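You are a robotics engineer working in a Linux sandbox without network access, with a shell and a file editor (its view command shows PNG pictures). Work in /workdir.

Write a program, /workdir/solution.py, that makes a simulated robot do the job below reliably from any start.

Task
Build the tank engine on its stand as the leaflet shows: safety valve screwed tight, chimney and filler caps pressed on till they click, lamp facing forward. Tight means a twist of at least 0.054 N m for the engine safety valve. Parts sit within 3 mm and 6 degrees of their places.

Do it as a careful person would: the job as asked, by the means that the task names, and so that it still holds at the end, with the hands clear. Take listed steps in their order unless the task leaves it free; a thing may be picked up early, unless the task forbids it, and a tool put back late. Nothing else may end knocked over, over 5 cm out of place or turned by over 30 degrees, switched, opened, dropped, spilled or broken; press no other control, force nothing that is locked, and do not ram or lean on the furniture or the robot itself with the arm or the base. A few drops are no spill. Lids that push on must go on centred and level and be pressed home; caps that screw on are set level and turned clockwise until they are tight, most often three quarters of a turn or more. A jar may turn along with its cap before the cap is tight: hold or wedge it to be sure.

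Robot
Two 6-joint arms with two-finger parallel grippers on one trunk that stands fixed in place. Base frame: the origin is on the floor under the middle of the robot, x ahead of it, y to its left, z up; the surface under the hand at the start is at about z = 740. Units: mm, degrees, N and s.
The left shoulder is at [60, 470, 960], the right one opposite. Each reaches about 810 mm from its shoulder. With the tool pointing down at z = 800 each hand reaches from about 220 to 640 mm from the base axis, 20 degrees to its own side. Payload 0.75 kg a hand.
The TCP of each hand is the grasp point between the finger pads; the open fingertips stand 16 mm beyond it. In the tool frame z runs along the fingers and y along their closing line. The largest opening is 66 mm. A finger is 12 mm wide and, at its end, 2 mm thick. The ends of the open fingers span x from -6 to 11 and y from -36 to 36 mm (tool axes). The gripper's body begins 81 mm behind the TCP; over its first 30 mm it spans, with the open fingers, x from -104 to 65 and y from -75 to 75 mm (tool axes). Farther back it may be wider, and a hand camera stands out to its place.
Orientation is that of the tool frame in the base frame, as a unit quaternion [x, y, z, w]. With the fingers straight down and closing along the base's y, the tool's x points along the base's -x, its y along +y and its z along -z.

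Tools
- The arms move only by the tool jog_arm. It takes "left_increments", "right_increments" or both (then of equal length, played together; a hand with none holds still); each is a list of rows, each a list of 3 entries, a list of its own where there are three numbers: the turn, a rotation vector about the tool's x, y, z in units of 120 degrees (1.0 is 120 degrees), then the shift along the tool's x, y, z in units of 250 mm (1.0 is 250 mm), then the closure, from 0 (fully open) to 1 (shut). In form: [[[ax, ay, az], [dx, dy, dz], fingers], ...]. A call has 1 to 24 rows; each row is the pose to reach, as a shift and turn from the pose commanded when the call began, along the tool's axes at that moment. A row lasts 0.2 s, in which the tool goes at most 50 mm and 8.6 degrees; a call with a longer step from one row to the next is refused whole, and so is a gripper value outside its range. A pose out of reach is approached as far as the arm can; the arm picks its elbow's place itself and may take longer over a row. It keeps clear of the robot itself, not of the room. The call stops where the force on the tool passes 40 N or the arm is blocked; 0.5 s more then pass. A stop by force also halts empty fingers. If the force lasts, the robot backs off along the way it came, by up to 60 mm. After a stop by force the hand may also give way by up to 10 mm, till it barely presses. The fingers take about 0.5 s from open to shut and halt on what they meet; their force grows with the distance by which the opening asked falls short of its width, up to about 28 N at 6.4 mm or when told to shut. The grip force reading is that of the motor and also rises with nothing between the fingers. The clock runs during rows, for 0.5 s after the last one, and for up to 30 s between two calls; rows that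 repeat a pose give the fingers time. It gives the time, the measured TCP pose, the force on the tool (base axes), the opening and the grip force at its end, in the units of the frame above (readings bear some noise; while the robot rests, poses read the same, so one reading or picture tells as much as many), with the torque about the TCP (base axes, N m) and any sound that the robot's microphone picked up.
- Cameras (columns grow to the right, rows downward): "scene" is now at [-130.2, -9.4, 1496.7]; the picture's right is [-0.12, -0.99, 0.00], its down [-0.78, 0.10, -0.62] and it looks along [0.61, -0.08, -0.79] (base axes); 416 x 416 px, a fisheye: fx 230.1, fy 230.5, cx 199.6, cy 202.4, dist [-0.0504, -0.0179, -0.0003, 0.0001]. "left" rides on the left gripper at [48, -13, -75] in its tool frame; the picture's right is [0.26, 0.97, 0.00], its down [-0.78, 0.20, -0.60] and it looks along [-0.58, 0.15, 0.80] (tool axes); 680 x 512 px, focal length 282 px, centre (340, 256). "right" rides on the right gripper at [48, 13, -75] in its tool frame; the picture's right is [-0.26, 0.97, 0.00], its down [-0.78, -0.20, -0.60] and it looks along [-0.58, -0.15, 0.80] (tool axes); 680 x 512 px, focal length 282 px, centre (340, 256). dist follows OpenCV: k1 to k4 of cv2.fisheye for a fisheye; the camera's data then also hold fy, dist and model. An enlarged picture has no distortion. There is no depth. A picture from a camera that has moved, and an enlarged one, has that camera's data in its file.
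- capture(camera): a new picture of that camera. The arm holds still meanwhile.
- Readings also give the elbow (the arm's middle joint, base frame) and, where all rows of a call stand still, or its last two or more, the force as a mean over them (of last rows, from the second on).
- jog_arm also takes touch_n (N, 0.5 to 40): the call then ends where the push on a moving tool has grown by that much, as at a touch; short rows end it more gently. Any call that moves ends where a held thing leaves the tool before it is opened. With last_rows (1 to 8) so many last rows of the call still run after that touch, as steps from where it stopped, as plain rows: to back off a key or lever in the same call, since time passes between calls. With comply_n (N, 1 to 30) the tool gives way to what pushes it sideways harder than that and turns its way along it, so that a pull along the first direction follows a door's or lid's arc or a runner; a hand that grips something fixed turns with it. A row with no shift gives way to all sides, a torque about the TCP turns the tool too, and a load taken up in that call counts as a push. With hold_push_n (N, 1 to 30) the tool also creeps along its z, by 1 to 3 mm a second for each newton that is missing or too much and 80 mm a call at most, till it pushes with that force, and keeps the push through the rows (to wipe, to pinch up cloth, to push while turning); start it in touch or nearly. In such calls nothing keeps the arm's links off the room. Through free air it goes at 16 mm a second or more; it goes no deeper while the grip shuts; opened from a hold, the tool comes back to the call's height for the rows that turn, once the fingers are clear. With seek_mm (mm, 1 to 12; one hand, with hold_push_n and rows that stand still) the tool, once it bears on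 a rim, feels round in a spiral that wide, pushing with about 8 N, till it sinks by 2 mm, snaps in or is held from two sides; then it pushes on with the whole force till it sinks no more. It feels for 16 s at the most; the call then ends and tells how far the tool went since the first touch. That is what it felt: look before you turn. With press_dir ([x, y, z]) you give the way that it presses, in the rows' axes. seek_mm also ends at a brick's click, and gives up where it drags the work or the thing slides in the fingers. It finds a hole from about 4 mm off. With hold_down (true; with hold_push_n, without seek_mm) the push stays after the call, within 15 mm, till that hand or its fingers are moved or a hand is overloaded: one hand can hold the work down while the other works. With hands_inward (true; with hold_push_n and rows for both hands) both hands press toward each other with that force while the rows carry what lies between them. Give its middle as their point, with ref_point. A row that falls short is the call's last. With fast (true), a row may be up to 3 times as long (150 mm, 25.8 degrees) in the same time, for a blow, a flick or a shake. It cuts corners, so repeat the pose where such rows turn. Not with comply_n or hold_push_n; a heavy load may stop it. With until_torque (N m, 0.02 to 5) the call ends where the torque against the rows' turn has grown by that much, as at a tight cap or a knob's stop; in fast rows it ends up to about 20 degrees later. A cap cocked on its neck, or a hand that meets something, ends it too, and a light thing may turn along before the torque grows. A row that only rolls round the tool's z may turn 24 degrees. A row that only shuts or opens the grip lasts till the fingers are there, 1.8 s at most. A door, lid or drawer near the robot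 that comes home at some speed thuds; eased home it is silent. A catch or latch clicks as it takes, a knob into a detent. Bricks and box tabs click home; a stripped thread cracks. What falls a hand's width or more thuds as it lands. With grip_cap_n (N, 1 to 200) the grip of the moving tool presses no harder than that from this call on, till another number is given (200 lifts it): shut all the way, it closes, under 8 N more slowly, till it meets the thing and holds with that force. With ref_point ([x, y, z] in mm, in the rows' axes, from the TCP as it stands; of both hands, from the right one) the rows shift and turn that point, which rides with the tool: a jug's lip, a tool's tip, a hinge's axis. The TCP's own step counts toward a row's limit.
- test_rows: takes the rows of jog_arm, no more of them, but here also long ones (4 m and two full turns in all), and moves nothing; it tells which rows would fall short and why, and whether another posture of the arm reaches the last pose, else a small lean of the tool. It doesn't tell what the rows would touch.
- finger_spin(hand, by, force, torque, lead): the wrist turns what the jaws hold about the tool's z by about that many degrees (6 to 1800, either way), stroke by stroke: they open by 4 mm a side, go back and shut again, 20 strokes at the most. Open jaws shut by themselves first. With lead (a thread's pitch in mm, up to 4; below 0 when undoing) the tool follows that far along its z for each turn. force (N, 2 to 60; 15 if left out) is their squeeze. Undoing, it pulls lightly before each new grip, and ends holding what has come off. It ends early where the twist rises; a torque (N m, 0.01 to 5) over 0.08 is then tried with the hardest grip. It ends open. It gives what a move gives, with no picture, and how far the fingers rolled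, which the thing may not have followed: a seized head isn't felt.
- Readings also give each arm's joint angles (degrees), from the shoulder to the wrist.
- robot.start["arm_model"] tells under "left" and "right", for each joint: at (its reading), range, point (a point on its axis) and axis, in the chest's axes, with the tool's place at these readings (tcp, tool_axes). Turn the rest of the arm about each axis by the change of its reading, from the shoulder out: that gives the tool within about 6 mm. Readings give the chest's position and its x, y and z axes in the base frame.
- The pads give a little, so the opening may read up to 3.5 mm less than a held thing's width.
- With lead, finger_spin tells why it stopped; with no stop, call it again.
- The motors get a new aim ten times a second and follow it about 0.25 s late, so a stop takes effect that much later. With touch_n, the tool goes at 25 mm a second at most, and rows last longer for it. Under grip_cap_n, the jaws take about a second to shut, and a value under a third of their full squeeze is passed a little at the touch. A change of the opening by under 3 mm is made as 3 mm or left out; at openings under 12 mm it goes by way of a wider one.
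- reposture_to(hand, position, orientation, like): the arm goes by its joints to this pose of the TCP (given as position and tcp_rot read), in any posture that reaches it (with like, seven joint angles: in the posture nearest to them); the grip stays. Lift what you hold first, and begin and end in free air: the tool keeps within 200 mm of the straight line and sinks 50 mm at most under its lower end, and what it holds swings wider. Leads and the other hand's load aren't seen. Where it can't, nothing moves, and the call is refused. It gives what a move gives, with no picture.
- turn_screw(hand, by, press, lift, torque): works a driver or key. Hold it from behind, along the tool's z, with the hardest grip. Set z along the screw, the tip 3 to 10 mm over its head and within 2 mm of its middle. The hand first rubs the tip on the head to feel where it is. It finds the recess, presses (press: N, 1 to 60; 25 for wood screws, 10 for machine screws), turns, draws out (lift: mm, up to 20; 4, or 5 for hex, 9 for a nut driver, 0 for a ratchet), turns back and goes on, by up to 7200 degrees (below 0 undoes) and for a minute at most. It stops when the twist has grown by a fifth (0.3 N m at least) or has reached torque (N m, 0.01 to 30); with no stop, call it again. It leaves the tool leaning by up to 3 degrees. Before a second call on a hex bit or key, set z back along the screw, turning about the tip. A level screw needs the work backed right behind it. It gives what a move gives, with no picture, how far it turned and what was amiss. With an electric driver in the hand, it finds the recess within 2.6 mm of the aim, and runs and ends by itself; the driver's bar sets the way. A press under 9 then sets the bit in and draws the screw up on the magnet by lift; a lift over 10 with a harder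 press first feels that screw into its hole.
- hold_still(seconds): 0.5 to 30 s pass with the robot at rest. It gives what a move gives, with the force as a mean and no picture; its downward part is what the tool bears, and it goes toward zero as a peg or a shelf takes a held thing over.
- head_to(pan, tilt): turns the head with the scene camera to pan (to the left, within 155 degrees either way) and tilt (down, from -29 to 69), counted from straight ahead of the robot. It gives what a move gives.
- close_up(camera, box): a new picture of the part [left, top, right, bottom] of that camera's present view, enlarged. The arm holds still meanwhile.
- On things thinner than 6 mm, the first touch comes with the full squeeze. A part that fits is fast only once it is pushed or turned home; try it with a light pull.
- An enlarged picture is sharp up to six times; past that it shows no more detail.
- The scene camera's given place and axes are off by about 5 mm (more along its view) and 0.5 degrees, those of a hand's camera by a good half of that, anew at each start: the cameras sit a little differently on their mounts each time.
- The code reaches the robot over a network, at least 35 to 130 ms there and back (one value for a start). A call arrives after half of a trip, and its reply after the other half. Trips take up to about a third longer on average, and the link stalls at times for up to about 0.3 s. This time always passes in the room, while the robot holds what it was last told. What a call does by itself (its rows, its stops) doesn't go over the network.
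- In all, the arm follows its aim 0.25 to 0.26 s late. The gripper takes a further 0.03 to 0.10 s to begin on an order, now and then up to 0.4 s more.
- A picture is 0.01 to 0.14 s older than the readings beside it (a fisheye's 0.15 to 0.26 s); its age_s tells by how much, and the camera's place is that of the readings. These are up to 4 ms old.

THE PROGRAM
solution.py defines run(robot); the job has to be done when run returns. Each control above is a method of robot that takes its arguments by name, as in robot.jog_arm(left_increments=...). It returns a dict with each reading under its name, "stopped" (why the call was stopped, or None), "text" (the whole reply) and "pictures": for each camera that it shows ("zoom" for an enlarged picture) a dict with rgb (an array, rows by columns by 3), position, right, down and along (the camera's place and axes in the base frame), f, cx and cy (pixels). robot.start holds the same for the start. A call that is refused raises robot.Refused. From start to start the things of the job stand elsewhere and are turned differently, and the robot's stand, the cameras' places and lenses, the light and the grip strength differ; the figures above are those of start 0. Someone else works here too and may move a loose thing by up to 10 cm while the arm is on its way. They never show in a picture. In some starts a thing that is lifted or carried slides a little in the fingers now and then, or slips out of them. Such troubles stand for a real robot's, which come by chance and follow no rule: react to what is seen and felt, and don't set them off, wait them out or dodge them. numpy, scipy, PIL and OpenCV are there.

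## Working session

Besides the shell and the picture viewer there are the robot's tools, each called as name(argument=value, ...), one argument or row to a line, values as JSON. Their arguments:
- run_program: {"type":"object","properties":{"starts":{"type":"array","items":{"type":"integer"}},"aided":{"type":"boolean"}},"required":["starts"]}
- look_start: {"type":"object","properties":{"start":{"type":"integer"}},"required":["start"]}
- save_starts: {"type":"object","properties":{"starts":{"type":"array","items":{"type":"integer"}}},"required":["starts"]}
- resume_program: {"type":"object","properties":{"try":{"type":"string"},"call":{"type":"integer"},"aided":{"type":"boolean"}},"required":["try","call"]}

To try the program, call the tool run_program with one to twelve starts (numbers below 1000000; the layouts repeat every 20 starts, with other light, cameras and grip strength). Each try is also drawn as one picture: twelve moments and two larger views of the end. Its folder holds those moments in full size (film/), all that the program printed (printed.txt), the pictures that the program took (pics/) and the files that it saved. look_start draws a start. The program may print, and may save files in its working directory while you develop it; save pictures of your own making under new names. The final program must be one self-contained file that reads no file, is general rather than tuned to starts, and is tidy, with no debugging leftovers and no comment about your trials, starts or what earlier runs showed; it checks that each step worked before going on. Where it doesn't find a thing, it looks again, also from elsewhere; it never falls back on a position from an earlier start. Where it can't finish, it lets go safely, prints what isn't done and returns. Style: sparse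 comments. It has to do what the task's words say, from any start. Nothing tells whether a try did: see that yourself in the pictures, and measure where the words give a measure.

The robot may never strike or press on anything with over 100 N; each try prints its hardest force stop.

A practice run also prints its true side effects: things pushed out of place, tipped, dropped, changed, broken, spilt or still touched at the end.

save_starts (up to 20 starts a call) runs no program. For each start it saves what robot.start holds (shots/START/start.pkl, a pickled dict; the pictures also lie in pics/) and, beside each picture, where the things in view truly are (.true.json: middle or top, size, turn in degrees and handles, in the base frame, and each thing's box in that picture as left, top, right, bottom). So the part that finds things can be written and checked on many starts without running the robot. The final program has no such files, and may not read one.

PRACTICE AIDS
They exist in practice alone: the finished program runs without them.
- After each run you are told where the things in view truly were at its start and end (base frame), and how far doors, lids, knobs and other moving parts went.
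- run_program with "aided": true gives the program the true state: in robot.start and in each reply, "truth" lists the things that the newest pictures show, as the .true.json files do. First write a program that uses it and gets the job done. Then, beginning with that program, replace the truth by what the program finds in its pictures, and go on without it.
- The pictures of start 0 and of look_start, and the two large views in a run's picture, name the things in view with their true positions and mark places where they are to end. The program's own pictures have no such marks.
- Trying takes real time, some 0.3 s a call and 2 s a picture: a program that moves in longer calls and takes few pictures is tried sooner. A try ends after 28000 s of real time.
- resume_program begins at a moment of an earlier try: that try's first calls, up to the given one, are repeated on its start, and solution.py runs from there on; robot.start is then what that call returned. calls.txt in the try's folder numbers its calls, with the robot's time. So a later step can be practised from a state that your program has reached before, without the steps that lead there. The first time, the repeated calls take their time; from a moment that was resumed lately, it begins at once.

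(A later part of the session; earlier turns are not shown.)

```bash
cd /workdir; cat src/i_build.py; cat dev/hook.py dev/dv.py dev/plan.py dev/show.py dev/replay.py
```

```text
from h_plan import *


# ---------------------------------------------------------------- building

# A seat: the kind of part, what it goes on and where, and the way down to it as (forward, up) from there.
Seat = namedtuple("Seat", "kind on place way")
PINS = ((0, 11), (0, 4), (0, 0.7))
SEATS = {
    "front wheelset": Seat("wheelset", "stand", (45, 0, 35), ((0, 10), (0, 4), (0, 0.5))),
    "rear wheelset": Seat("wheelset", "stand", (-45, 0, 35), ((0, 10), (0, 4), (0, 0.5))),
    "chassis": Seat("chassis", "stand", (2, 0, 61), ((0, 34), (0, 26), (0, 18), (0, 9), (0, 1))),
    "toolbox": Seat("toolbox", "chassis", (83, 36, 0), PINS),
    "right tank": Seat("tank", "chassis", (0.5, -34.5, 0), PINS),
    "left tank": Seat("tank", "chassis", (0.5, 34.5, 0), PINS),
    "lamp": Seat("lamp", "chassis", (111, 0, 0), PINS),
    "smokebox": Seat("smokebox", "chassis", (79, 0, 0), PINS),
    "boiler": Seat("boiler", "chassis", (3, 0, 0), ((-3, 52), (-3, 36), (-2, 24), (-0.3, 15), (0, 9), *PINS[1:])),
    "safety valve": Seat("valve", "boiler", (-33, 0, 65.5), ((0, 10.5), (0, 5), (0, 3))),
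    "sand dome": Seat("sand dome", "boiler", (37, 0, 58), ((0, 13), (0, 6), (0, 1))),
    "steam dome": Seat("steam dome", "boiler", (3, 0, 58), ((0, 13), (0, 6), (0, 1))),
    "bunker": Seat("bunker", "chassis", (-110.5, 0, 0), PINS),
    "gas tank": Seat("gas tank", "chassis", (-77.5, 0, 0), PINS),
    "cab": Seat("cab", "chassis", (-77.5, 0, 0), ((-2, 63), (-2, 53), (0, 45), (0.3, 35), (0, 22), *PINS)),
    "roof": Seat("roof", "cab", (0, 0, 77.8), ((0, 10), (0, 3.5), (0, 0.7))),
    "right filler cap": Seat("cap", "right tank", (40, 0, 29), ((0, 11), (0, 5), (0, 3))),
    "left filler cap": Seat("cap", "left tank", (40, 0, 29), ((0, 11), (0, 5), (0, 3))),
    "chimney": Seat("chimney", "smokebox", (0, 0, 61), ((0, 14), (0, 7), (0, 4))),
}


class Builder:
    def __init__(self, robot):
        self.scene, self.fitted = Scene(robot), {}

    def seat_pose(self, name):
        seat = SEATS[name]
        if name == "chassis" and "rear wheelset" in self.fitted:
            front, rear = (self.fitted[end + " wheelset"].local[:3, 3] for end in ("front", "rear"))
            return self.scene.bench.T @ frame(swing([1, 0, 0], (front - rear) * [1, 1, 0]),
                                              (front + rear) / 2 * [1, 1, 0] + seat.place)
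        below = self.fitted[seat.on].T if seat.on in self.fitted else self.seat_pose(seat.on)
        return below @ shift(seat.place)

    def planner(self, part, name, ignored=()):
        names = list(SEATS)
        ghosts = [Body(SEATS[n].kind, SHAPES[SEATS[n].kind], self.seat_pose(n)) for n in names[:names.index(name)]
                  if n not in self.fitted]
        way = SEATS[name].way
        return Planner(self.scene, part, self.seat_pose(name) @ shift(0, 0, way[-1][1]), way[0][1] + 5, ghosts, ignored)

    # ---- taking hold and letting go

    def way_out(self, T, opening, length):
        """The freest straight way for the empty hand from a pose."""
        sideways = unit(UP - T[:3, 1] * T[2, 1])
        ways = unit(between(sideways, -T[:3, 2], 4))
        ways = np.vstack([sideways, ways])
        poses = frame(p=ways[:, None] * np.linspace(3, length, 8)[:, None]) @ T
        room = hand_gaps(poses.reshape(-1, 4, 4), opening, self.scene.obstacles(), 8.0).reshape(len(ways), -1)
        return ways[np.argmax(room.min(1) + room.mean(1) + 0.3 * np.arange(len(ways)) / len(ways))]

    def pick(self, part, leg):
        """Takes hold of a part as a leg has it; False if the part turns out to lie otherwise."""
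        scene, arm = self.scene, leg.arm
        arm.opening, assumed = min(leg.width + leg.spare, OPEN), part.T
        grasp = leg.source @ leg.grasp
        way = self.way_out(grasp, arm.opening, HOVER)
        scene.travel(arm, shift(HOVER * way) @ grasp)
        if not scene.examine(arm, part):
            raise Setback(f"the {part.kind} isn't where it was")
        if not alike(part.kind, part.T, assumed, 4, 5):
            return False
        grasp = part.T @ inv(assumed) @ grasp
        arm.move(shift(16 * way) @ grasp, pace=20)
        arm.settle(shift(7 * way) @ grasp, -way, PAD[None], 0.9)
        arm.creep(grasp, PAD)
        before = arm.tool.T
        arm.grip(0)
        if abs(arm.width + 1 - leg.width) > 4:
            arm.grip(leg.width + leg.spare)
            arm.move(shift(HOVER * way) @ grasp, pace=15)
            raise Setback(f"the fingers missed the {part.kind}")
        slack = inv(before) @ grasp
        part.carrier, arm.load = arm.tool, part
        part.local = shift(slack[0, 3], 0, slack[2, 3]) @ inv(leg.grasp)
        arm.move(shift(0, 0, 18) @ arm.tool.T, pace=8)
        self.check_load(arm)
        return True

    def check_load(self, arm):
        part = arm.load
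        if not self.scene.look_at_load(arm) and arm.width < 1.5:
            self.unload(arm)
            self.scene.loose.remove(part)
            raise Setback(f"the {part.kind} slipped out")

    def unload(self, arm):
        part, T = arm.load, arm.load.T
        part.carrier, part.local, arm.load = None, T, None

    def release(self, arm):
        """Opens as far as there is room and draws the hand away."""
        openings = np.minimum(arm.width + np.arange(DROP_SPARE, 18, 2), OPEN)
        room = hand_gaps(np.array([arm.tool.T] * len(openings)), openings, self.scene.obstacles())
        arm.grip(openings[np.argmax(np.minimum(room + 1, (openings - arm.width) / 2))])
        self.unload(arm)
        way, T = self.way_out(arm.tool.T, arm.opening, HOVER), arm.tool.T
        arm.move(shift(HOVER * way) @ T, pace=9)

    def put_down(self, part, leg):
        arm = leg.arm
        self.scene.travel(arm, shift(0, 0, 14) @ leg.target @ inv(part.local))
        self.check_load(arm)
        goal = nearest_twin(part.kind, leg.target, part.T) @ inv(part.local)
        arm.move(shift(0, 0, 18) @ goal, shift(0, 0, 5) @ goal, pace=8)
        arm.creep(shift(0, 0, 0.3) @ goal, PAD, pace=2.5)
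        self.release(arm)

    # ---- putting a part on the engine

    def insert(self, part, name, leg):
        scene, arm, seat = self.scene, leg.arm, SEATS[name]
        twin = frame((inv(self.seat_pose(name)) @ leg.target)[:3, :3])

        def tool_at(forward, up):
            return self.seat_pose(name) @ shift(forward, 0, up) @ twin @ inv(part.local)

        forward, up = seat.way[0]
        scene.travel(arm, tool_at(forward, up + 8))
        self.check_load(arm)
        span = 0 if part.kind in (*ROUND, "lamp") else np.minimum(0.6 * part.shape.high, 45) * [1, 1, 0]
        feet = apply(part.local, np.array([[1], [-1]]) * span + [0, 0, part.shape.low[2]] * np.array(part.kind != "wheelset"))
        arm.settle(tool_at(forward, up), -UP, feet, 0.5, 4)
        for point in seat.way[1:]:
            for _ in range(3):
                arm.creep(tool_at(*point), feet.mean(0), pace=2.5)
                above = apply(arm.tool.T, feet.mean(0))[2] - apply(tool_at(*point), feet.mean(0))[2]
                if above < 1.2:
                    break
            if above > 2:
                arm.move(tool_at(forward, up + 8), pace=8)
                raise Setback(f"the {name} didn't go down")
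        self.check_load(arm)
        print("down", np.round((inv(self.seat_pose(name)) @ part.T)[:3, 3], 1), np.round(misturn(part.kind, self.seat_pose(name), part.T), 1))
        if part.kind in ("cap", "chimney"):
            print("click", arm.press(-30 * UP))
        if part.kind == "valve":
            return self.screw(arm, part, name)
        self.release(arm)

    def screw(self, arm, part, name):
        scene, axis = self.scene, self.seat_pose(name)[:3, 3]
        angles, held = np.arange(-60, 61, 5), inv(part.local)
        upright = frame(swing(part.T[:3, 2], UP) @ part.T[:3, :3], [*axis[:2], part.T[2, 3]])
        poses = turned(upright @ held, about("z", angles), axis)
        free = np.isfinite(strain(arm, poses, 2)) & (hand_gaps(poses, 24, scene.obstacles()) > 3)
        first, last = (12 + s * max(np.argmin(np.r_[free[12::s], False]) - 1, 0) for s in (1, -1))
        print("stroke", angles[first], angles[last])
        stroke = poses[last:13][::-1]
        arm.grip(0, grip_cap_n=14)
        for _ in range(8):
            arm.move(*shift(0, 0, -1.5) @ stroke, pace=12)
            arm.grip(23)
            self.unload(arm) if arm.load else None
            view = scene.look(arm)
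            near = arm.close_up(view, part)
            fit([near], [part], {part: leeway(1.5, [3, 3, 15])}, scene.things(part), (3, 1.5, 1))
            print("valve", np.round((inv(self.seat_pose(name)) @ part.T)[:3, 3], 1), np.round(rotvec(part.T[:3, :3]), 1), arm.reply["text"][-300:])
            stroke = (shift(0, 0, part.T[2, 3] - upright[2, 3]) @ poses)[last:first + 1][::-1]
            arm.move(*stroke[::-1], pace=20)
            arm.creep(stroke[0], PAD)
            arm.grip(0)
        arm.grip(26, grip_cap_n=200)
        arm.move(shift(HOVER * self.way_out(arm.tool.T, arm.opening, HOVER)) @ arm.tool.T, pace=9)

    def seated(self, arm, part, name):
        """Looks whether a part has come to rest in its seat; if so, it belongs to the engine."""
        scene, seat = self.scene, self.seat_pose(name)
        view = scene.look(arm)
        near = arm.close_up(view, part)
        part.T = nearest_twin(part.kind, seat, part.T)
        fit([near], [part], {part: leeway(2, 3)}, scene.things(part), (4, 2, 1))
        if not alike(part.kind, part.T, seat, 4.5, 4):
            return False
        T, part.carrier = nearest_twin(part.kind, part.T, seat), self.fitted[SEATS[name].on]
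        part.T, self.fitted[name] = T, part
        scene.loose.remove(part)
        scene.built.append(part)
        return True

    def shut_in(self, part, name):
        """Whether the engine will be in the way of a part by the time it is due."""
        if apply(inv(self.scene.bench.T), part.middle)[1] > -30:
            return False
        due = [seat.kind for seat in SEATS.values()]
        planner = self.planner(part, name, [other for other in self.scene.loose if due.index(other.kind) < due.index(part.kind)])
        later = planner.picks(planner.obstacles + planner.ghosts)[0].min()
        return later > 5 and later > planner.picks(planner.obstacles)[0].min() + 1.5

    def bring(self, name, early=False):
        """Brings a part to its seat; early, it only fetches parts of that kind out from behind the stand."""
        scene, kind, shunned = self.scene, SEATS[name].kind, []
        for _ in range(9):
            leg = None
            try:
                held = [arm.load for arm in scene.arms if arm.load]
                parts = held or [part for part in scene.loose if part.kind == kind and (not early or self.shut_in(part, name))]
                if not parts and early:
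                    return True
                if not parts:
                    scene.find_parts(scene.overview(), 2)
                    continue
                plans = [(leg, part) for part in parts if (leg := self.planner(part, name).first_leg(shunned, early))]
                if not plans:
                    print(f"no way to bring the {name} to its place")
                    return False
                leg, part = min(plans, key=lambda plan: plan[0].cost)
                if not held:
                    self.pick(part, leg)
                elif not leg.final:
                    self.put_down(part, leg)
                else:
                    self.insert(part, name, leg)
                    if self.seated(leg.arm, part, name):
                        return True
            except Setback as setback:
                print(setback)
                if leg and not held:
                    shunned.append((leg.arm, leg.source @ leg.grasp))
                self.recover()
        return False

    def recover(self):
        for arm in self.scene.arms:
            if arm.load and arm.width < 1:
                self.scene.loose.remove(arm.load)
                self.unload(arm)
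            if not arm.in_step:
                goal = arm.within_reach(shift(0, 0, 40) @ arm.tool.T)
                for _ in range(3):
                    arm.creep(goal, PAD)
                arm.get_in_step()

    def build(self):
        scene = self.scene
        scene.find_parts(scene.find_fixtures(), 2)
        self.fitted["stand"] = scene.bench
        for arm in scene.arms:
            scene.calibrate(arm)
        for name in list(SEATS)[:2:-1]:
            self.bring(name, early=True)
        for name in SEATS:
            if SEATS[name].on in self.fitted and not self.bring(name):
                print("FAILED", name)
                if any(arm.load for arm in scene.arms):
                    break
        for arm in scene.arms:
            scene.park(arm)


HOVER = 42
"""logging wrappers for development runs"""
import sys; sys.path.insert(0,'/workdir/dev')
from dv import *
import i_build, g_scene, f_arm, e_search, h_plan
from i_build import *
class Spy:
    def __init__(s,robot,n=0): s.r=robot; s.n=n; s.start=robot.start; s.Refused=robot.Refused; s.truth={}; s.t=0; s.texts=[]
    def __getattr__(s,name):
        f=getattr(s.r,name)
        def call(**k):
            s.n+=1; r=f(**k); s.t=r.get('time_s',s.t); t=r.get('truth') or []
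            s.seen=t['things'] if isinstance(t,dict) else t
            extra=[l for l in r['text'].split('\n') if l and not l.startswith(('left','right','time','chest','head','stops so','truth','pic','The pic'))]
            if extra and name not in('capture','close_up'): say('   !',name,str(extra)[:400])
            if name not in('capture','close_up'): s.texts.append((s.n,r['text']))
            return r
        return call
G={}
def say(*a):
    print('%d %.0fs'%(G['spy'].n,G['spy'].t),*[np.round(x,1).tolist() if isinstance(x,np.ndarray) else '%.2f'%x if isinstance(x,float) else x for x in a],file=G['f'],flush=True)
def wrap(cls,name,after,before=None):
    f=getattr(cls,name)
    def g(*a,**k):
        b=before(*a,**k) if before else None; r=f(*a,**k); after(r,b,*a,**k); return r
    setattr(cls,name,g)
def snap(tag,view,bodies,others):
    os.makedirs('o',exist_ok=True); im=draw(view,bodies,others,count=400)
    cv2.imwrite('o/%04d_%s.jpg'%(G['spy'].n,tag.replace(' ','')),im[:,:,::-1],[1,88])
def state(B):
    spy=B.scene.robot; holders=[B.scene]+B.scene.arms
    for h in holders: h.robot=None
    keep=[(a.picture,a.reply) for a in B.scene.arms]
    for a in B.scene.arms: a.picture=None; a.reply={k:v for k,v in a.reply.items() if k!='pictures'}
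    import io; buf=io.BytesIO(); P=pickle.Pickler(buf); ids={id(v):k for k,v in SHAPES.items()}
    P.persistent_id=lambda o: ids.get(id(o)); P.dump(B)
    for h in holders: h.robot=spy
    for a,(p,r) in zip(B.scene.arms,keep): a.picture,a.reply=p,r
    return buf.getvalue()
def restore(data,robot=None):
    import io; U=pickle.Unpickler(io.BytesIO(data) if isinstance(data,bytes) else open(data,'rb')); U.persistent_load=SHAPES.get; B=U.load()
    for h in [B.scene]+B.scene.arms: h.robot=robot
    return B
def keep(B,tag):
    os.makedirs('s',exist_ok=True); open('s/%04d_%s.pkl'%(G['spy'].n,tag.replace(' ','')),'wb').write(state(B))
def truth_of(part):
    X=[x for x in getattr(G['spy'],'seen',[]) if NAMES.get(x['name'])==part.kind]
    if not X: return ''
    x=min(X,key=lambda x:norm(part.middle-x['centre'])); return 'truth-me %s t%s y%s'%((x['centre']-part.middle).round(1).tolist(),x['tilt'],x['yaw'])
def install(robot,n=0):
    spy=G['spy']=Spy(robot,n); G['f']=open('trace.txt','w'); i_build.print=lambda *a:say('>>>',*a)
    def rec(r,b,arm,*a,**k): G['view']=r
    wrap(Arm,'close_up',rec)
    def looked(r,b,S,arm,*a,**k):
        G['view']=r; d=offset(arm.tool,b)
        if norm(d[:3])>.8 or norm(d[3:])>.3: say('   look',arm.hand,d)
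        snap('look',r,[S.bench]+S.built+S.loose+arm.fingers,[]); keep(G['B'],'look')
    wrap(Scene,'look',looked,lambda S,arm,*a,**k:arm.tool.T)
    def ex(tag):
        def after(r,b,S,arm,part=None,*a,**k):
            part,T=b; v=G['view']; e=evidence([v],part,S.things(part)); R=np.kron(np.eye(2),arm.tool.T[:3,:3].T if tag=='load' else np.eye(3))
            say(' ',tag,part.kind,r,'m %.2f sh %.2f'%e[1:],R@offset(part,T if tag!='load' else arm.tool.T@T),'w',arm.width,truth_of(part)); snap(tag+'_'+part.kind,v,[part],S.things(part))
        return after
    wrap(Scene,'examine',ex('exam'),lambda S,arm,part,*a,**k:(part,part.T)); wrap(Scene,'look_at_load',ex('load'),lambda S,arm,*a,**k:(arm.load,arm.load.local))
    def seated(r,b,B,arm,part,name):
        v=G['view']; e=evidence([v],part,B.scene.things(part)); d=inv(B.seat_pose(name))@nearest_twin(part.kind,part.T,B.seat_pose(name))
        say('SEATED' if r else 'NOT SEATED',name,'m %.2f'%e.match,d[:3,3],rotvec(d[:3,:3]),truth_of(part),'cpu %.0f'%time.process_time()); snap('seat_'+name,v,[part],B.scene.things(part)); keep(B,'after_'+name)
    wrap(Builder,'seated',seated)
    def leg(r,b,P,*a,**k):
        say(' plan',P.part.kind,*(('none',) if r is None else (r.arm.hand,'cost',r.cost,'final' if r.final else 'stage %s'%r.target[:3,3].round(),'tilts %.0f %.0f'%(angle((r.source@r.grasp)[:3,2],-UP),angle((r.target@r.grasp)[:3,2],-UP)),'w',float(r.width))),'%.1fs'%(time.process_time()-b))
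    wrap(Planner,'first_leg',leg,lambda *a,**k:time.process_time())
    wrap(Arm,'follow',lambda r,b,arm,*a,**k:say('    follow',arm.load and arm.load.kind,(forward(arm.hand,arm.q)-forward(arm.hand,arm.intent))[:3,3],'q3 %.0f'%arm.q[2],'F %.0f'%norm(np.array(arm.reply[arm.hand+'_force']))))
    wrap(Arm,'settle',lambda r,b,arm,*a,**k:say('   settle',r,'calls',spy.n-b),lambda *a,**k:spy.n)
    wrap(Arm,'creep',lambda r,b,arm,T,p,*a,**k:say('    creep',apply(arm.tool.T,p)-apply(T,p),rotvec(arm.tool.T[:3,:3]@T[:3,:3].T)))
    wrap(Scene,'find_parts',lambda r,b,S,v,*a,**k:(say('parts missing',S.missing()),snap('parts',v,[S.bench]+S.loose,[])))
    return spy
import sys,pickle,time,json,glob,os
os.environ['OMP_NUM_THREADS']=os.environ['OPENBLAS_NUM_THREADS']='1'
sys.path.insert(0,'/workdir/src')
from d_vision import *
np.set_printoptions(linewidth=200,suppress=True,precision=2)
NAMES={'wheelset':'wheelset','engine chassis':'chassis','side tank':'tank','smokebox':'smokebox','engine boiler':'boiler','gas tank':'gas tank','engine cab':'cab','coal bunker':'bunker','cab roof':'roof','steam dome':'steam dome','sand dome':'sand dome','head lamp':'lamp','footplate toolbox':'toolbox','engine safety valve':'valve','engine chimney':'chimney','filler cap':'cap'}
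def campose(pic): return frame(Rotation.from_matrix(np.array([pic[k] for k in('right','down','along')]).T).as_matrix(),pic['position'])
def mkview(pic,cam,screens=()): return View(pic['rgb'],pic['f'],(pic['cx'],pic['cy']),cam,screens)
def hand_bodies(h,width=66,T=np.eye(4)):
    tool=Body('palm',SHAPES['palm'],T); cam=Camera(camera_mount(h),tool)
    F=[Body('finger',SHAPES['finger'],shift(0,width/2,0),tool),Body('finger',SHAPES['other finger'],shift(0,-width/2,0),tool)]
    return tool,cam,F
def draw(view,bodies,others=(),scale=1,crop=None,match=True,count=900,gamma=.75,size=None):
    im=view.levels[0]; o=np.zeros(2)
    if crop is not None:
        uv=view.project(apply(crop.T,crop.shape.corners)); c=(uv.min(0)+uv.max(0))/2; r=(uv.max(0)-uv.min(0)).max()*.6+4
        o=c-r; scale=size/(2*r)
        im=cv2.warpAffine(im,np.array([[scale,0,-(o[0]-.5)*scale-.5],[0,scale,-(o[1]-.5)*scale-.5]]),(size,size),flags=cv2.INTER_CUBIC)
    elif scale!=1: im=cv2.resize(im,None,fx=scale,fy=scale,interpolation=cv2.INTER_CUBIC)
    im=(255*(im/255.)**gamma).astype(np.uint8).copy()
    for l in outlines([view],bodies,others,1,count):
        b=l.edges.match(np.zeros(len(l.points)),.8)[1]
        for (u,v),w in zip((view.project(l.points)-o)*scale-.5,b):
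            if abs(u)<5000 and abs(v)<5000: cv2.circle(im,(int(u*8),int(v*8)),8,(0,255,255) if w>.5 else (255,0,255),-1,cv2.LINE_AA,3)
    return im
def save(im,f='/workdir/v/a.png'): cv2.imwrite(f,im[:,:,::-1])
def grid(ims,cols,labels=None):
    h=max(i.shape[0] for i in ims); w=max(i.shape[1] for i in ims); ims=[np.pad(i,((0,h-i.shape[0]),(0,w-i.shape[1]),(0,0))) for i in ims]
    for i,t in zip(ims,labels or []): cv2.putText(i,str(t),(3,14),0,.5,(255,255,0),1,cv2.LINE_AA)
    while len(ims)%cols: ims.append(ims[0]*0)
    return np.vstack([np.hstack(ims[i:i+cols]) for i in range(0,len(ims),cols)])
def truths(L):
    T={}
    for l in L:
        t=l.get('truth') or []
        for x in (t['things'] if isinstance(t,dict) else t):
            if x['name'] in NAMES: T.setdefault((NAMES[x['name']],*np.round(np.array(x['centre'][:2])/8).tolist()),x)
    return list(T.values())
def truth_body(x,az=0):
    k=NAMES[x['name']]; s=SHAPES[k]; R=about('z',x['yaw']+180)
    if k!='wheelset' and x['tilt']>1: R=rot(x['tilt']*np.array([np.cos(np.radians(az)),np.sin(np.radians(az)),0]))@R
    return Body(k,s,frame(R,np.array(x['centre'])-R@s.middle))
def support(views,seen,others=(),count=200):
    L=outlines(views,seen,others,1.2,count)
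    return sum(l.borne_out(1.5) for l in L)/max(1e-9,sum(l.spacing.sum() for l in L))
def watchdog(seconds):
    import faulthandler; faulthandler.dump_traceback_later(seconds,exit=True,file=open('watchdog.txt','w'))
LOG=[]
def experiment(seconds):
    def wrap(f):
        def run(robot):
            import traceback; watchdog(seconds)
            try: f(robot)
            except Exception: print(traceback.format_exc()[-900:])
            finally: pickle.dump(LOG,open('log.pkl','wb'))
        return run
    return wrap
import sys; sys.path.insert(0,'/workdir/dev')
from reg import *
from h_plan import *
SE=[("wheelset",(45,0,-26)),("wheelset",(-45,0,-26)),("chassis",(0,0,0)),("toolbox",(83,36,0)),("tank",(.5,-34.5,0)),("tank",(.5,34.5,0)),
("lamp",(111,0,0)),("smokebox",(79,0,0)),("boiler",(3,0,0)),("valve",(-30,0,65.5)),("sand dome",(40,0,58)),("steam dome",(6,0,58)),
("bunker",(-110.5,0,0)),("gas tank",(-77.5,0,0)),("cab",(-77.5,0,0)),("roof",(-77.5,0,77.8)),("cap",(40.5,-34.5,32)),("cap",(40.5,34.5,32)),("chimney",(79,0,61))]
class Fake: pass
def mkscene(s):
    r=Fake(); r.start=pickle.load(open(f'/workdir/shots/{s}/start.pkl','rb')); S=Scene(r)
    R=pickle.load(open(f'/workdir/dev/reg/{s}.pkl','rb')); B=[Body(k,SHAPES[k],T) for k,T in R['B']]
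    S.bench=B[0]; S.table=Body('table',SHAPES['table'],S.bench.T); S.floors=[S.table]+[Body(k,SHAPES[k],S.bench.T) for k in('board','fixtures')]
    S.leaflet=Body('leaflet',SHAPES['leaflet'],S.bench.T@frame(about('z',-90),[0,-210,-9])); S.loose=B[1:]
    for b in S.loose: b.T=shift(0,0,-np.clip(gap_below(b,[S.bench,S.table]),-5,5))@b.T
    return S
def desc(leg): return '%s%.0f/%.0f/%.0f'%(leg.arm.hand[0].upper(),leg.cost,angle((leg.source@leg.grasp)[:3,2],-UP),angle((leg.target@leg.grasp)[:3,2],-UP))
if __name__=='__main__':
  t0=time.process_time(); print({k:len(grasps(k).tool) for k in KIT},time.process_time()-t0)
  for s in map(int,sys.argv[1:]):
    S=mkscene(s); msg=''; t0=time.process_time(); G=[Body(k,SHAPES[k],S.bench.T@shift(0,0,61)@shift(*p)) for k,p in SE]
    todo=list(S.loose); parts=[]
    for g in G:
        p=next((b for b in todo if b.kind==g.kind),None); parts.append(p)
        if p: todo.remove(p)
    for i,p in list(enumerate(parts))[::-1]:
        if p is None or i<3 or apply(inv(S.bench.T),p.middle)[1]>-30: continue
        pl=Planner(S,p,G[i].T,25,G[:i],parts[:i]); c=pl.picks(pl.obstacles+pl.ghosts)[0].min()
        if c>5 and c>pl.picks(pl.obstacles)[0].min()+1.5:
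            leg=Planner(S,p,G[i].T,25,G[:i]).first_leg(early=True); msg+=' [%s %.0f %s]'%(p.kind,c,desc(leg) if leg else 'STUCK')
            if leg: p.T=leg.target
    for part,g in zip(parts,G):
        k=g.kind
        if not part: S.built.append(g); continue
        m=''
        for n in range(5):
            leg=Planner(S,part,g.T,25).first_leg()
            if not leg: m+='FAIL'; break
            part.T=leg.target; m+=desc(leg)+','
            if leg.final: break
        if not leg or n or leg.cost>7: msg+=' '+k+':'+m
        part.T=g.T; S.loose.remove(part); S.built.append(part)
    print(s,S.bench.T[:2,3].round(),'%.0fs'%(time.process_time()-t0),msg,flush=True)
import sys,glob,cv2,numpy as np
run=glob.glob('/workdir/runs/%03d_start%s'%(int(sys.argv[1]),sys.argv[2]))[0]; ims=[]
for a in sys.argv[3:]:
    for f in sorted(glob.glob(run+'/o/%s*.jpg'%(a.zfill(4) if a.isdigit() else '*'+a))):
        im=cv2.imread(f); s=min(680/im.shape[1],512/im.shape[0]) if im.shape[1]<1500 else 1; im=cv2.resize(im,None,fx=s,fy=s,interpolation=cv2.INTER_AREA); cv2.putText(im,f.split('/')[-1][:-4],(4,16),0,.55,(0,255,255),2); ims.append(im)
h=max(i.shape[0] for i in ims); w=max(i.shape[1] for i in ims); ims=[np.pad(i,((0,h-i.shape[0]),(0,w-i.shape[1]),(0,0))) for i in ims]; c=1 if w>1500 else min(len(ims),2 if len(ims)==4 else 3)
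while len(ims)%c: ims.append(ims[0]*0)
cv2.imwrite('/workdir/v/a.png',np.vstack([np.hstack(ims[i:i+c]) for i in range(0,len(ims),c)]))
from hook import *
import re
def rundir(r,s): return glob.glob('/workdir/runs/%03d_start%s'%(int(r),s))[0]
@cache
def picmap(d):
    F=sorted((f for f in glob.glob(d+'/pics/*.json') if not os.path.basename(f).startswith('000') and 'true' not in f),key=lambda f:int(os.path.basename(f).split('_')[0]))
    N=[int(l.split()[0]) for l in open(d+'/calls.txt') if 'capture' in l or 'close_up' in l]
    return dict(zip(N[::-1],F[::-1]))
def picture(d,n):
    f=picmap(d)[n]; p=json.load(open(f)); p['rgb']=cv2.imread(f[:-4]+'png')[:,:,::-1].copy(); p['name']=f.split('_')[-1][:-5]; return p
def looks(r,s):
    d=rundir(r,s)
    for f in sorted(glob.glob(d+'/s/*_look.pkl')):
        n=int(os.path.basename(f)[:4]); B=restore(f); p=picture(d,n); arm=B.scene.arms[HANDS.index(p['name'])]; arm.picture=p
        yield n,B,arm,view_of(p,arm.camera,arm.fingers)
def zoomed(d,n,arm):
    z=picture(d,n); c=Camera(frame((inv(pose_of(arm.picture))@pose_of(z))[:3,:3]),arm.camera); c.balance=arm.camera.balance; return view_of(z,c,arm.fingers)
```

```bash
cd /workdir; cat dev/farcap.py; cat v/plan.txt; cat dev/reg.py; ls runs | tail -15; wc -l runs/024_*/calls.txt; awk '{print $2,$3}' runs/024_start8/calls.txt | head -5
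```

```text
from plan import *
from scipy.optimize import differential_evolution
G0=[Body(k,SHAPES[k],shift(0,0,61)@shift(*p)) for k,p in SE]
import g_scene
g_scene.HAND_RADII[:]*=0.4
obs=[b for b in G0[2:16]]
# table of clearance over azimuth, lean, pad x, tilt
az=np.arange(0,360,5.); ln=np.arange(-45,46,2.5)
stands=sorted({(round(mkscene(s).bench.T[0,3]/10)*10,round(mkscene(s).bench.T[1,3]/10)*10) for s in range(20)}); print(stands)
S=mkscene(0)
for name,padx,bite,tilt in(('mid',0,4,0),('edge',3.5,3,0),('edge t6',3.5,3,6),('edge t12',3.5,3,12)):
    A,L,Tl=[x.ravel() for x in np.meshgrid(az,ln,[0] if not tilt else [-tilt,0,tilt])]
    R=about('z',A)@about('x',Tl)@about('y',L)@DOWN
    best=[]
    for sgn in (1,-1):
        tip=np.array([2.8+sgn*padx,0,17-bite]); 
        T=frame(R,np.array([40.5,-34.5,61+29+2+12.3-1.5])-R@tip)
        best.append((T,hand_gaps(T,15+3.5,obs,8.0)))
    T=np.vstack([b[0] for b in best]); gap=np.concatenate([b[1] for b in best])
    out=[]
    for x,y in stands:
        W=frame(about('z',90),(x,y,749))@shift(2,0,0)
        ok=np.any([np.isfinite(strain(a,W@T,10)) for a in S.arms],0)
        out.append(gap[ok].max())
    print(name,np.round(out,1))
{'chassis': 88, 'cab': 766, 'boiler': 3900, 'tank': 1410, 'roof': 664, 'smokebox': 1748, 'bunker': 384, 'gas tank': 144, 'wheelset': 10, 'chimney': 321, 'steam dome': 48, 'toolbox': 288, 'sand dome': 48, 'valve': 196, 'lamp': 1388, 'cap': 584} 3.322378079
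0 [ 530. -180.] 25s  [chimney inf R10/19/29] [lamp inf R8/30/30] tank:L5/15/15,R0/8/8, tank:L5/15/15,R0/8/8, smokebox:R10/30/30,R0/15/15, boiler:L7/20/25,R2/8/8, valve:L23/37/38,R5/30/60, gas tank:R9/30/60,R1/8/8,
1 [530. -80.] 29s  [cap inf R9/23/22] wheelset:L6/7/15,R1/27/15, tank:L5/7/8,R1/30/30, lamp:R6/0/0,L1/22/22, smokebox:L7/30/30,R1/25/25, valve:L16/39/8,R5/30/60, cap:FAIL
2 [530.  20.] 14s  toolbox:R7/0/0,L1/0/0, tank:L7/8/8,L2/45/45, lamp:FAIL valve:L13/10/8,L5/30/60, gas tank:R10/30/30,R5/45/45, cap:FAIL
3 [530. -30.] 21s  [lamp inf L9/37/38] chassis:R5/17/8,R0/15/15, tank:L8/45/45, smokebox:L6/25/25,L1/22/23, valve:FAIL sand dome:R8/61/68, cap:FAIL chimney:R12/40/36,R4/32/60,
4 [ 480. -130.] 12s  [smokebox 9 L18/43/40] wheelset:L5/7/8,R0/8/8, lamp:FAIL boiler:L9/47/52, valve:FAIL chimney:R7/30/68,
5 [480.  70.] 12s  toolbox:L8/30/30, lamp:R6/7/8,L1/8/8, boiler:FAIL sand dome:R11/33/6,L5/25/68, chimney:R11/35/6,L4/32/60,
6 [480.  20.] 28s  [cap 10 R13/30/30] [gas tank inf R5/15/15] toolbox:R13/29/60,L1/0/0, lamp:R6/22/23,L1/8/8, smokebox:L14/25/25,L8/50/30,L0/8/8, valve:FAIL cap:R11/15/15,L4/15/15,
7 [530.  20.] 11s  [smokebox 9 L14/45/45] toolbox:R11/69/15,L1/0/0, lamp:R6/8/8,L1/8/8, cap:FAIL
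8 [480. -30.] 8s  [smokebox 6 L6/38/38] cap:L11/37/38,
9 [530. -80.] 28s  [chimney inf R12/34/3] [cap inf R14/38/37] [lamp inf L10/45/45] wheelset:L5/5/15,R1/21/15, tank:L5/7/8,R1/30/30, boiler:L18/45/46,R2/15/15, valve:L10/8/7,R5/30/60, cap:FAIL
10 [480. -30.] 28s  [chimney inf R9/36/45] [cap inf R14/8/8] lamp:R7/30/30,L1/8/8, valve:L11/11/22,L5/30/60, cap:L8/30/30,
11 [530.  20.] 7s  toolbox:R7/0/0,L1/0/0, lamp:R6/7/8,L1/8/8, valve:L15/31/30,L5/30/60,
12 [530.  20.] 9s  [valve 5 L12/23/22] toolbox:R7/0/0,L1/0/0, tank:L7/8/8,L2/45/45, smokebox:L8/30/30,L0/15/15, cap:FAIL
13 [480.  70.] 19s  [chimney inf L12/28/14] [cap inf STUCK] [lamp inf L6/7/8] toolbox:R7/0/0,L1/0/0, smokebox:L8/12/17,L3/58/23, cap:FAIL
14 [ 530. -180.] 32s  [chimney inf R11/31/21] [cap 13 R11/15/23] [smokebox inf R12/50/50] tank:L5/10/15,R0/8/8, lamp:FAIL boiler:L8/27/25,R2/8/8, valve:L10/15/15,R5/23/68,
15 [480. -30.] 15s  [lamp inf L8/37/38] valve:L10/15/15,L5/30/60, cap:R14/0/0,L8/30/30,
16 [530. -80.] 23s  wheelset:L5/5/15,R1/21/15, tank:L5/7/8,R1/30/30, lamp:R9/45/45,L1/22/22, boiler:L7/10/15,R2/15/15, valve:R11/9/7,R5/30/60, cab:FAIL cap:FAIL chimney:FAIL
17 [530. -80.] 16s  [cap inf STUCK] [valve 12 L25/48/45] wheelset:L5/7/8,R1/21/15, tank:L6/8/8,R1/30/30, tank:L5/8/8,R0/8/8, smokebox:L10/37/38,R1/25/25, boiler:L9/51/45, cap:FAIL
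18 [ 480. -130.] 28s  [cap inf R10/37/38] tank:L5/8/8,R0/8/8, tank:L5/7/8,R0/8/8, smokebox:L8/32/32,R0/8/8, boiler:L7/15/14,R2/8/8, chimney:R11/25/21,R4/32/60,
19 [480.  70.] 16s  [valve inf L15/27/30] toolbox:R7/0/0,L1/0/0, lamp:R6/8/8,L1/8/8, cab:R7/53/38, cap:R8/7/8,L2/0/0,
"""registers survey runs against their truth: bench, bodies, cameras -> dev/reg/N.pkl"""
import sys; sys.path.insert(0,'/workdir/dev')
from dv import *
def loadreg(s):
    R=pickle.load(open(f'/workdir/dev/reg/{s}.pkl','rb')); L=pickle.load(open(R['log'],'rb'))
    B=[Body(k,SHAPES[k],T) for k,T in R['B']]; cam=Camera(R['C'])
    V=[mkview(l['pic'],cam) for l in L if l['tag']=='tile']; H=[]
    for i,T in R['tools'].items():
        tool,c,F=hand_bodies(L[i]['h'],66,T); H.append((L[i],tool,[mkview(L[j]['pic'],c,F) for j in (i,i+1)]))
    return B,V,H,L
if __name__=='__main__':
  os.makedirs('dev/reg',exist_ok=True); rng=np.random.default_rng(0)
  for s in map(int,sys.argv[1:]):
    log=sorted(glob.glob(f'/workdir/runs/01[012]_start{s}/log.pkl'))[-1]; L=pickle.load(open(log,'rb')); T=truths(L)
    cam=Camera(campose(L[1]['pic'])); C0=cam.T
    V=[mkview(l['pic'],cam) for l in L if l['tag']=='tile']
    B=[truth_body(x) for x in T if x['tilt']<4 or (x['name']=='wheelset' and abs(x['centre'][2]-770)<1.5)]
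    fit(V,B,{cam:leeway(5,.5)},reaches=(16,8,4,2),count=100)
    bench=max((Body('bench',SHAPES['bench'],frame(about('z',90),[x,y,749])) for x in (430,480,530) for y in range(-180,121,50)),key=lambda b:support(V[2:4]+V[8:10],[b]))
    fit(V,[bench]+B,{cam:leeway(5,.5)},reaches=(3,2,1),homes={cam:C0})
    for b in B: fit(V,[b],{b:leeway([1,1,.2],[.2,.2,2])},B+[bench],reaches=(2,1))
    for x in T:
        if any(norm(b.middle-x['centre'])<6 for b in B): continue
        best=[]
        for az in range(0,360,20):
            b=truth_body(x,az)
            if b.kind=='wheelset': b.T=turned(b.T,rot(b.T[:3,0]*(az-170)/8),b.middle)
            W=[v for v in V if v.holds(v.project(b.middle),20)]
            fit(W,[b],{b:leeway(2,15)},B+[bench],reaches=(5,3,1.5),count=100); best.append((support(W,[b],B+[bench]),az,b))
        B.append(max(best,key=lambda t:t[0])[2])
    tools={}
    for i,l in enumerate(L):
        if l['tag']!='base': continue
        tool,c,F=hand_bodies(l['h']); tool.T=campose(l['pic'])@inv(c.local); T0=tool.T
        v=mkview(l['pic'],c,F); S=[bench]+[b for b in B if b.shape.radius>25]; best=(0,T0)
        for k in range(12):
            tool.T=T0
            if k: nudge(tool,np.r_[0,0,0,rng.normal(0,2.5,3)])
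            fit([v],S,{tool:leeway(8,3)},reaches=(35,16,7,3),count=100,homes={tool:T0})
            q=support([v],S)
            if q>best[0]: best=(q,tool.T)
            if q>.68: break
        tool.T=best[1]; fit([v,mkview(L[i+1]['pic'],c,F)],[bench]+B,{tool:leeway(8,3)},reaches=(2,1),homes={tool:T0})
        if best[0]>.6: tools[i]=tool.T
    print(s,bench.T[:2,3],offset(cam,C0),len(B),len(tools),'%.2f'%support(V,[bench]),flush=True)
    pickle.dump(dict(log=log,B=[(b.kind,b.T) for b in [bench]+B],C=cam.T,tools=tools),open(f'dev/reg/{s}.pkl','wb'))
024_start19
024_start8
025_start0
025_start1
025_start2
025_start3
025_start4
026_start0
026_start1
027_start0
027_start1
027_start2
028_start0
028_start1
028_start2
  128 runs/024_start1/calls.txt
  307 runs/024_start11/calls.txt
  589 runs/024_start19/calls.txt
  943 runs/024_start8/calls.txt
 1967 total
0.8 s
1.5 s
2.6 s
2.7 s
2.7 s
```

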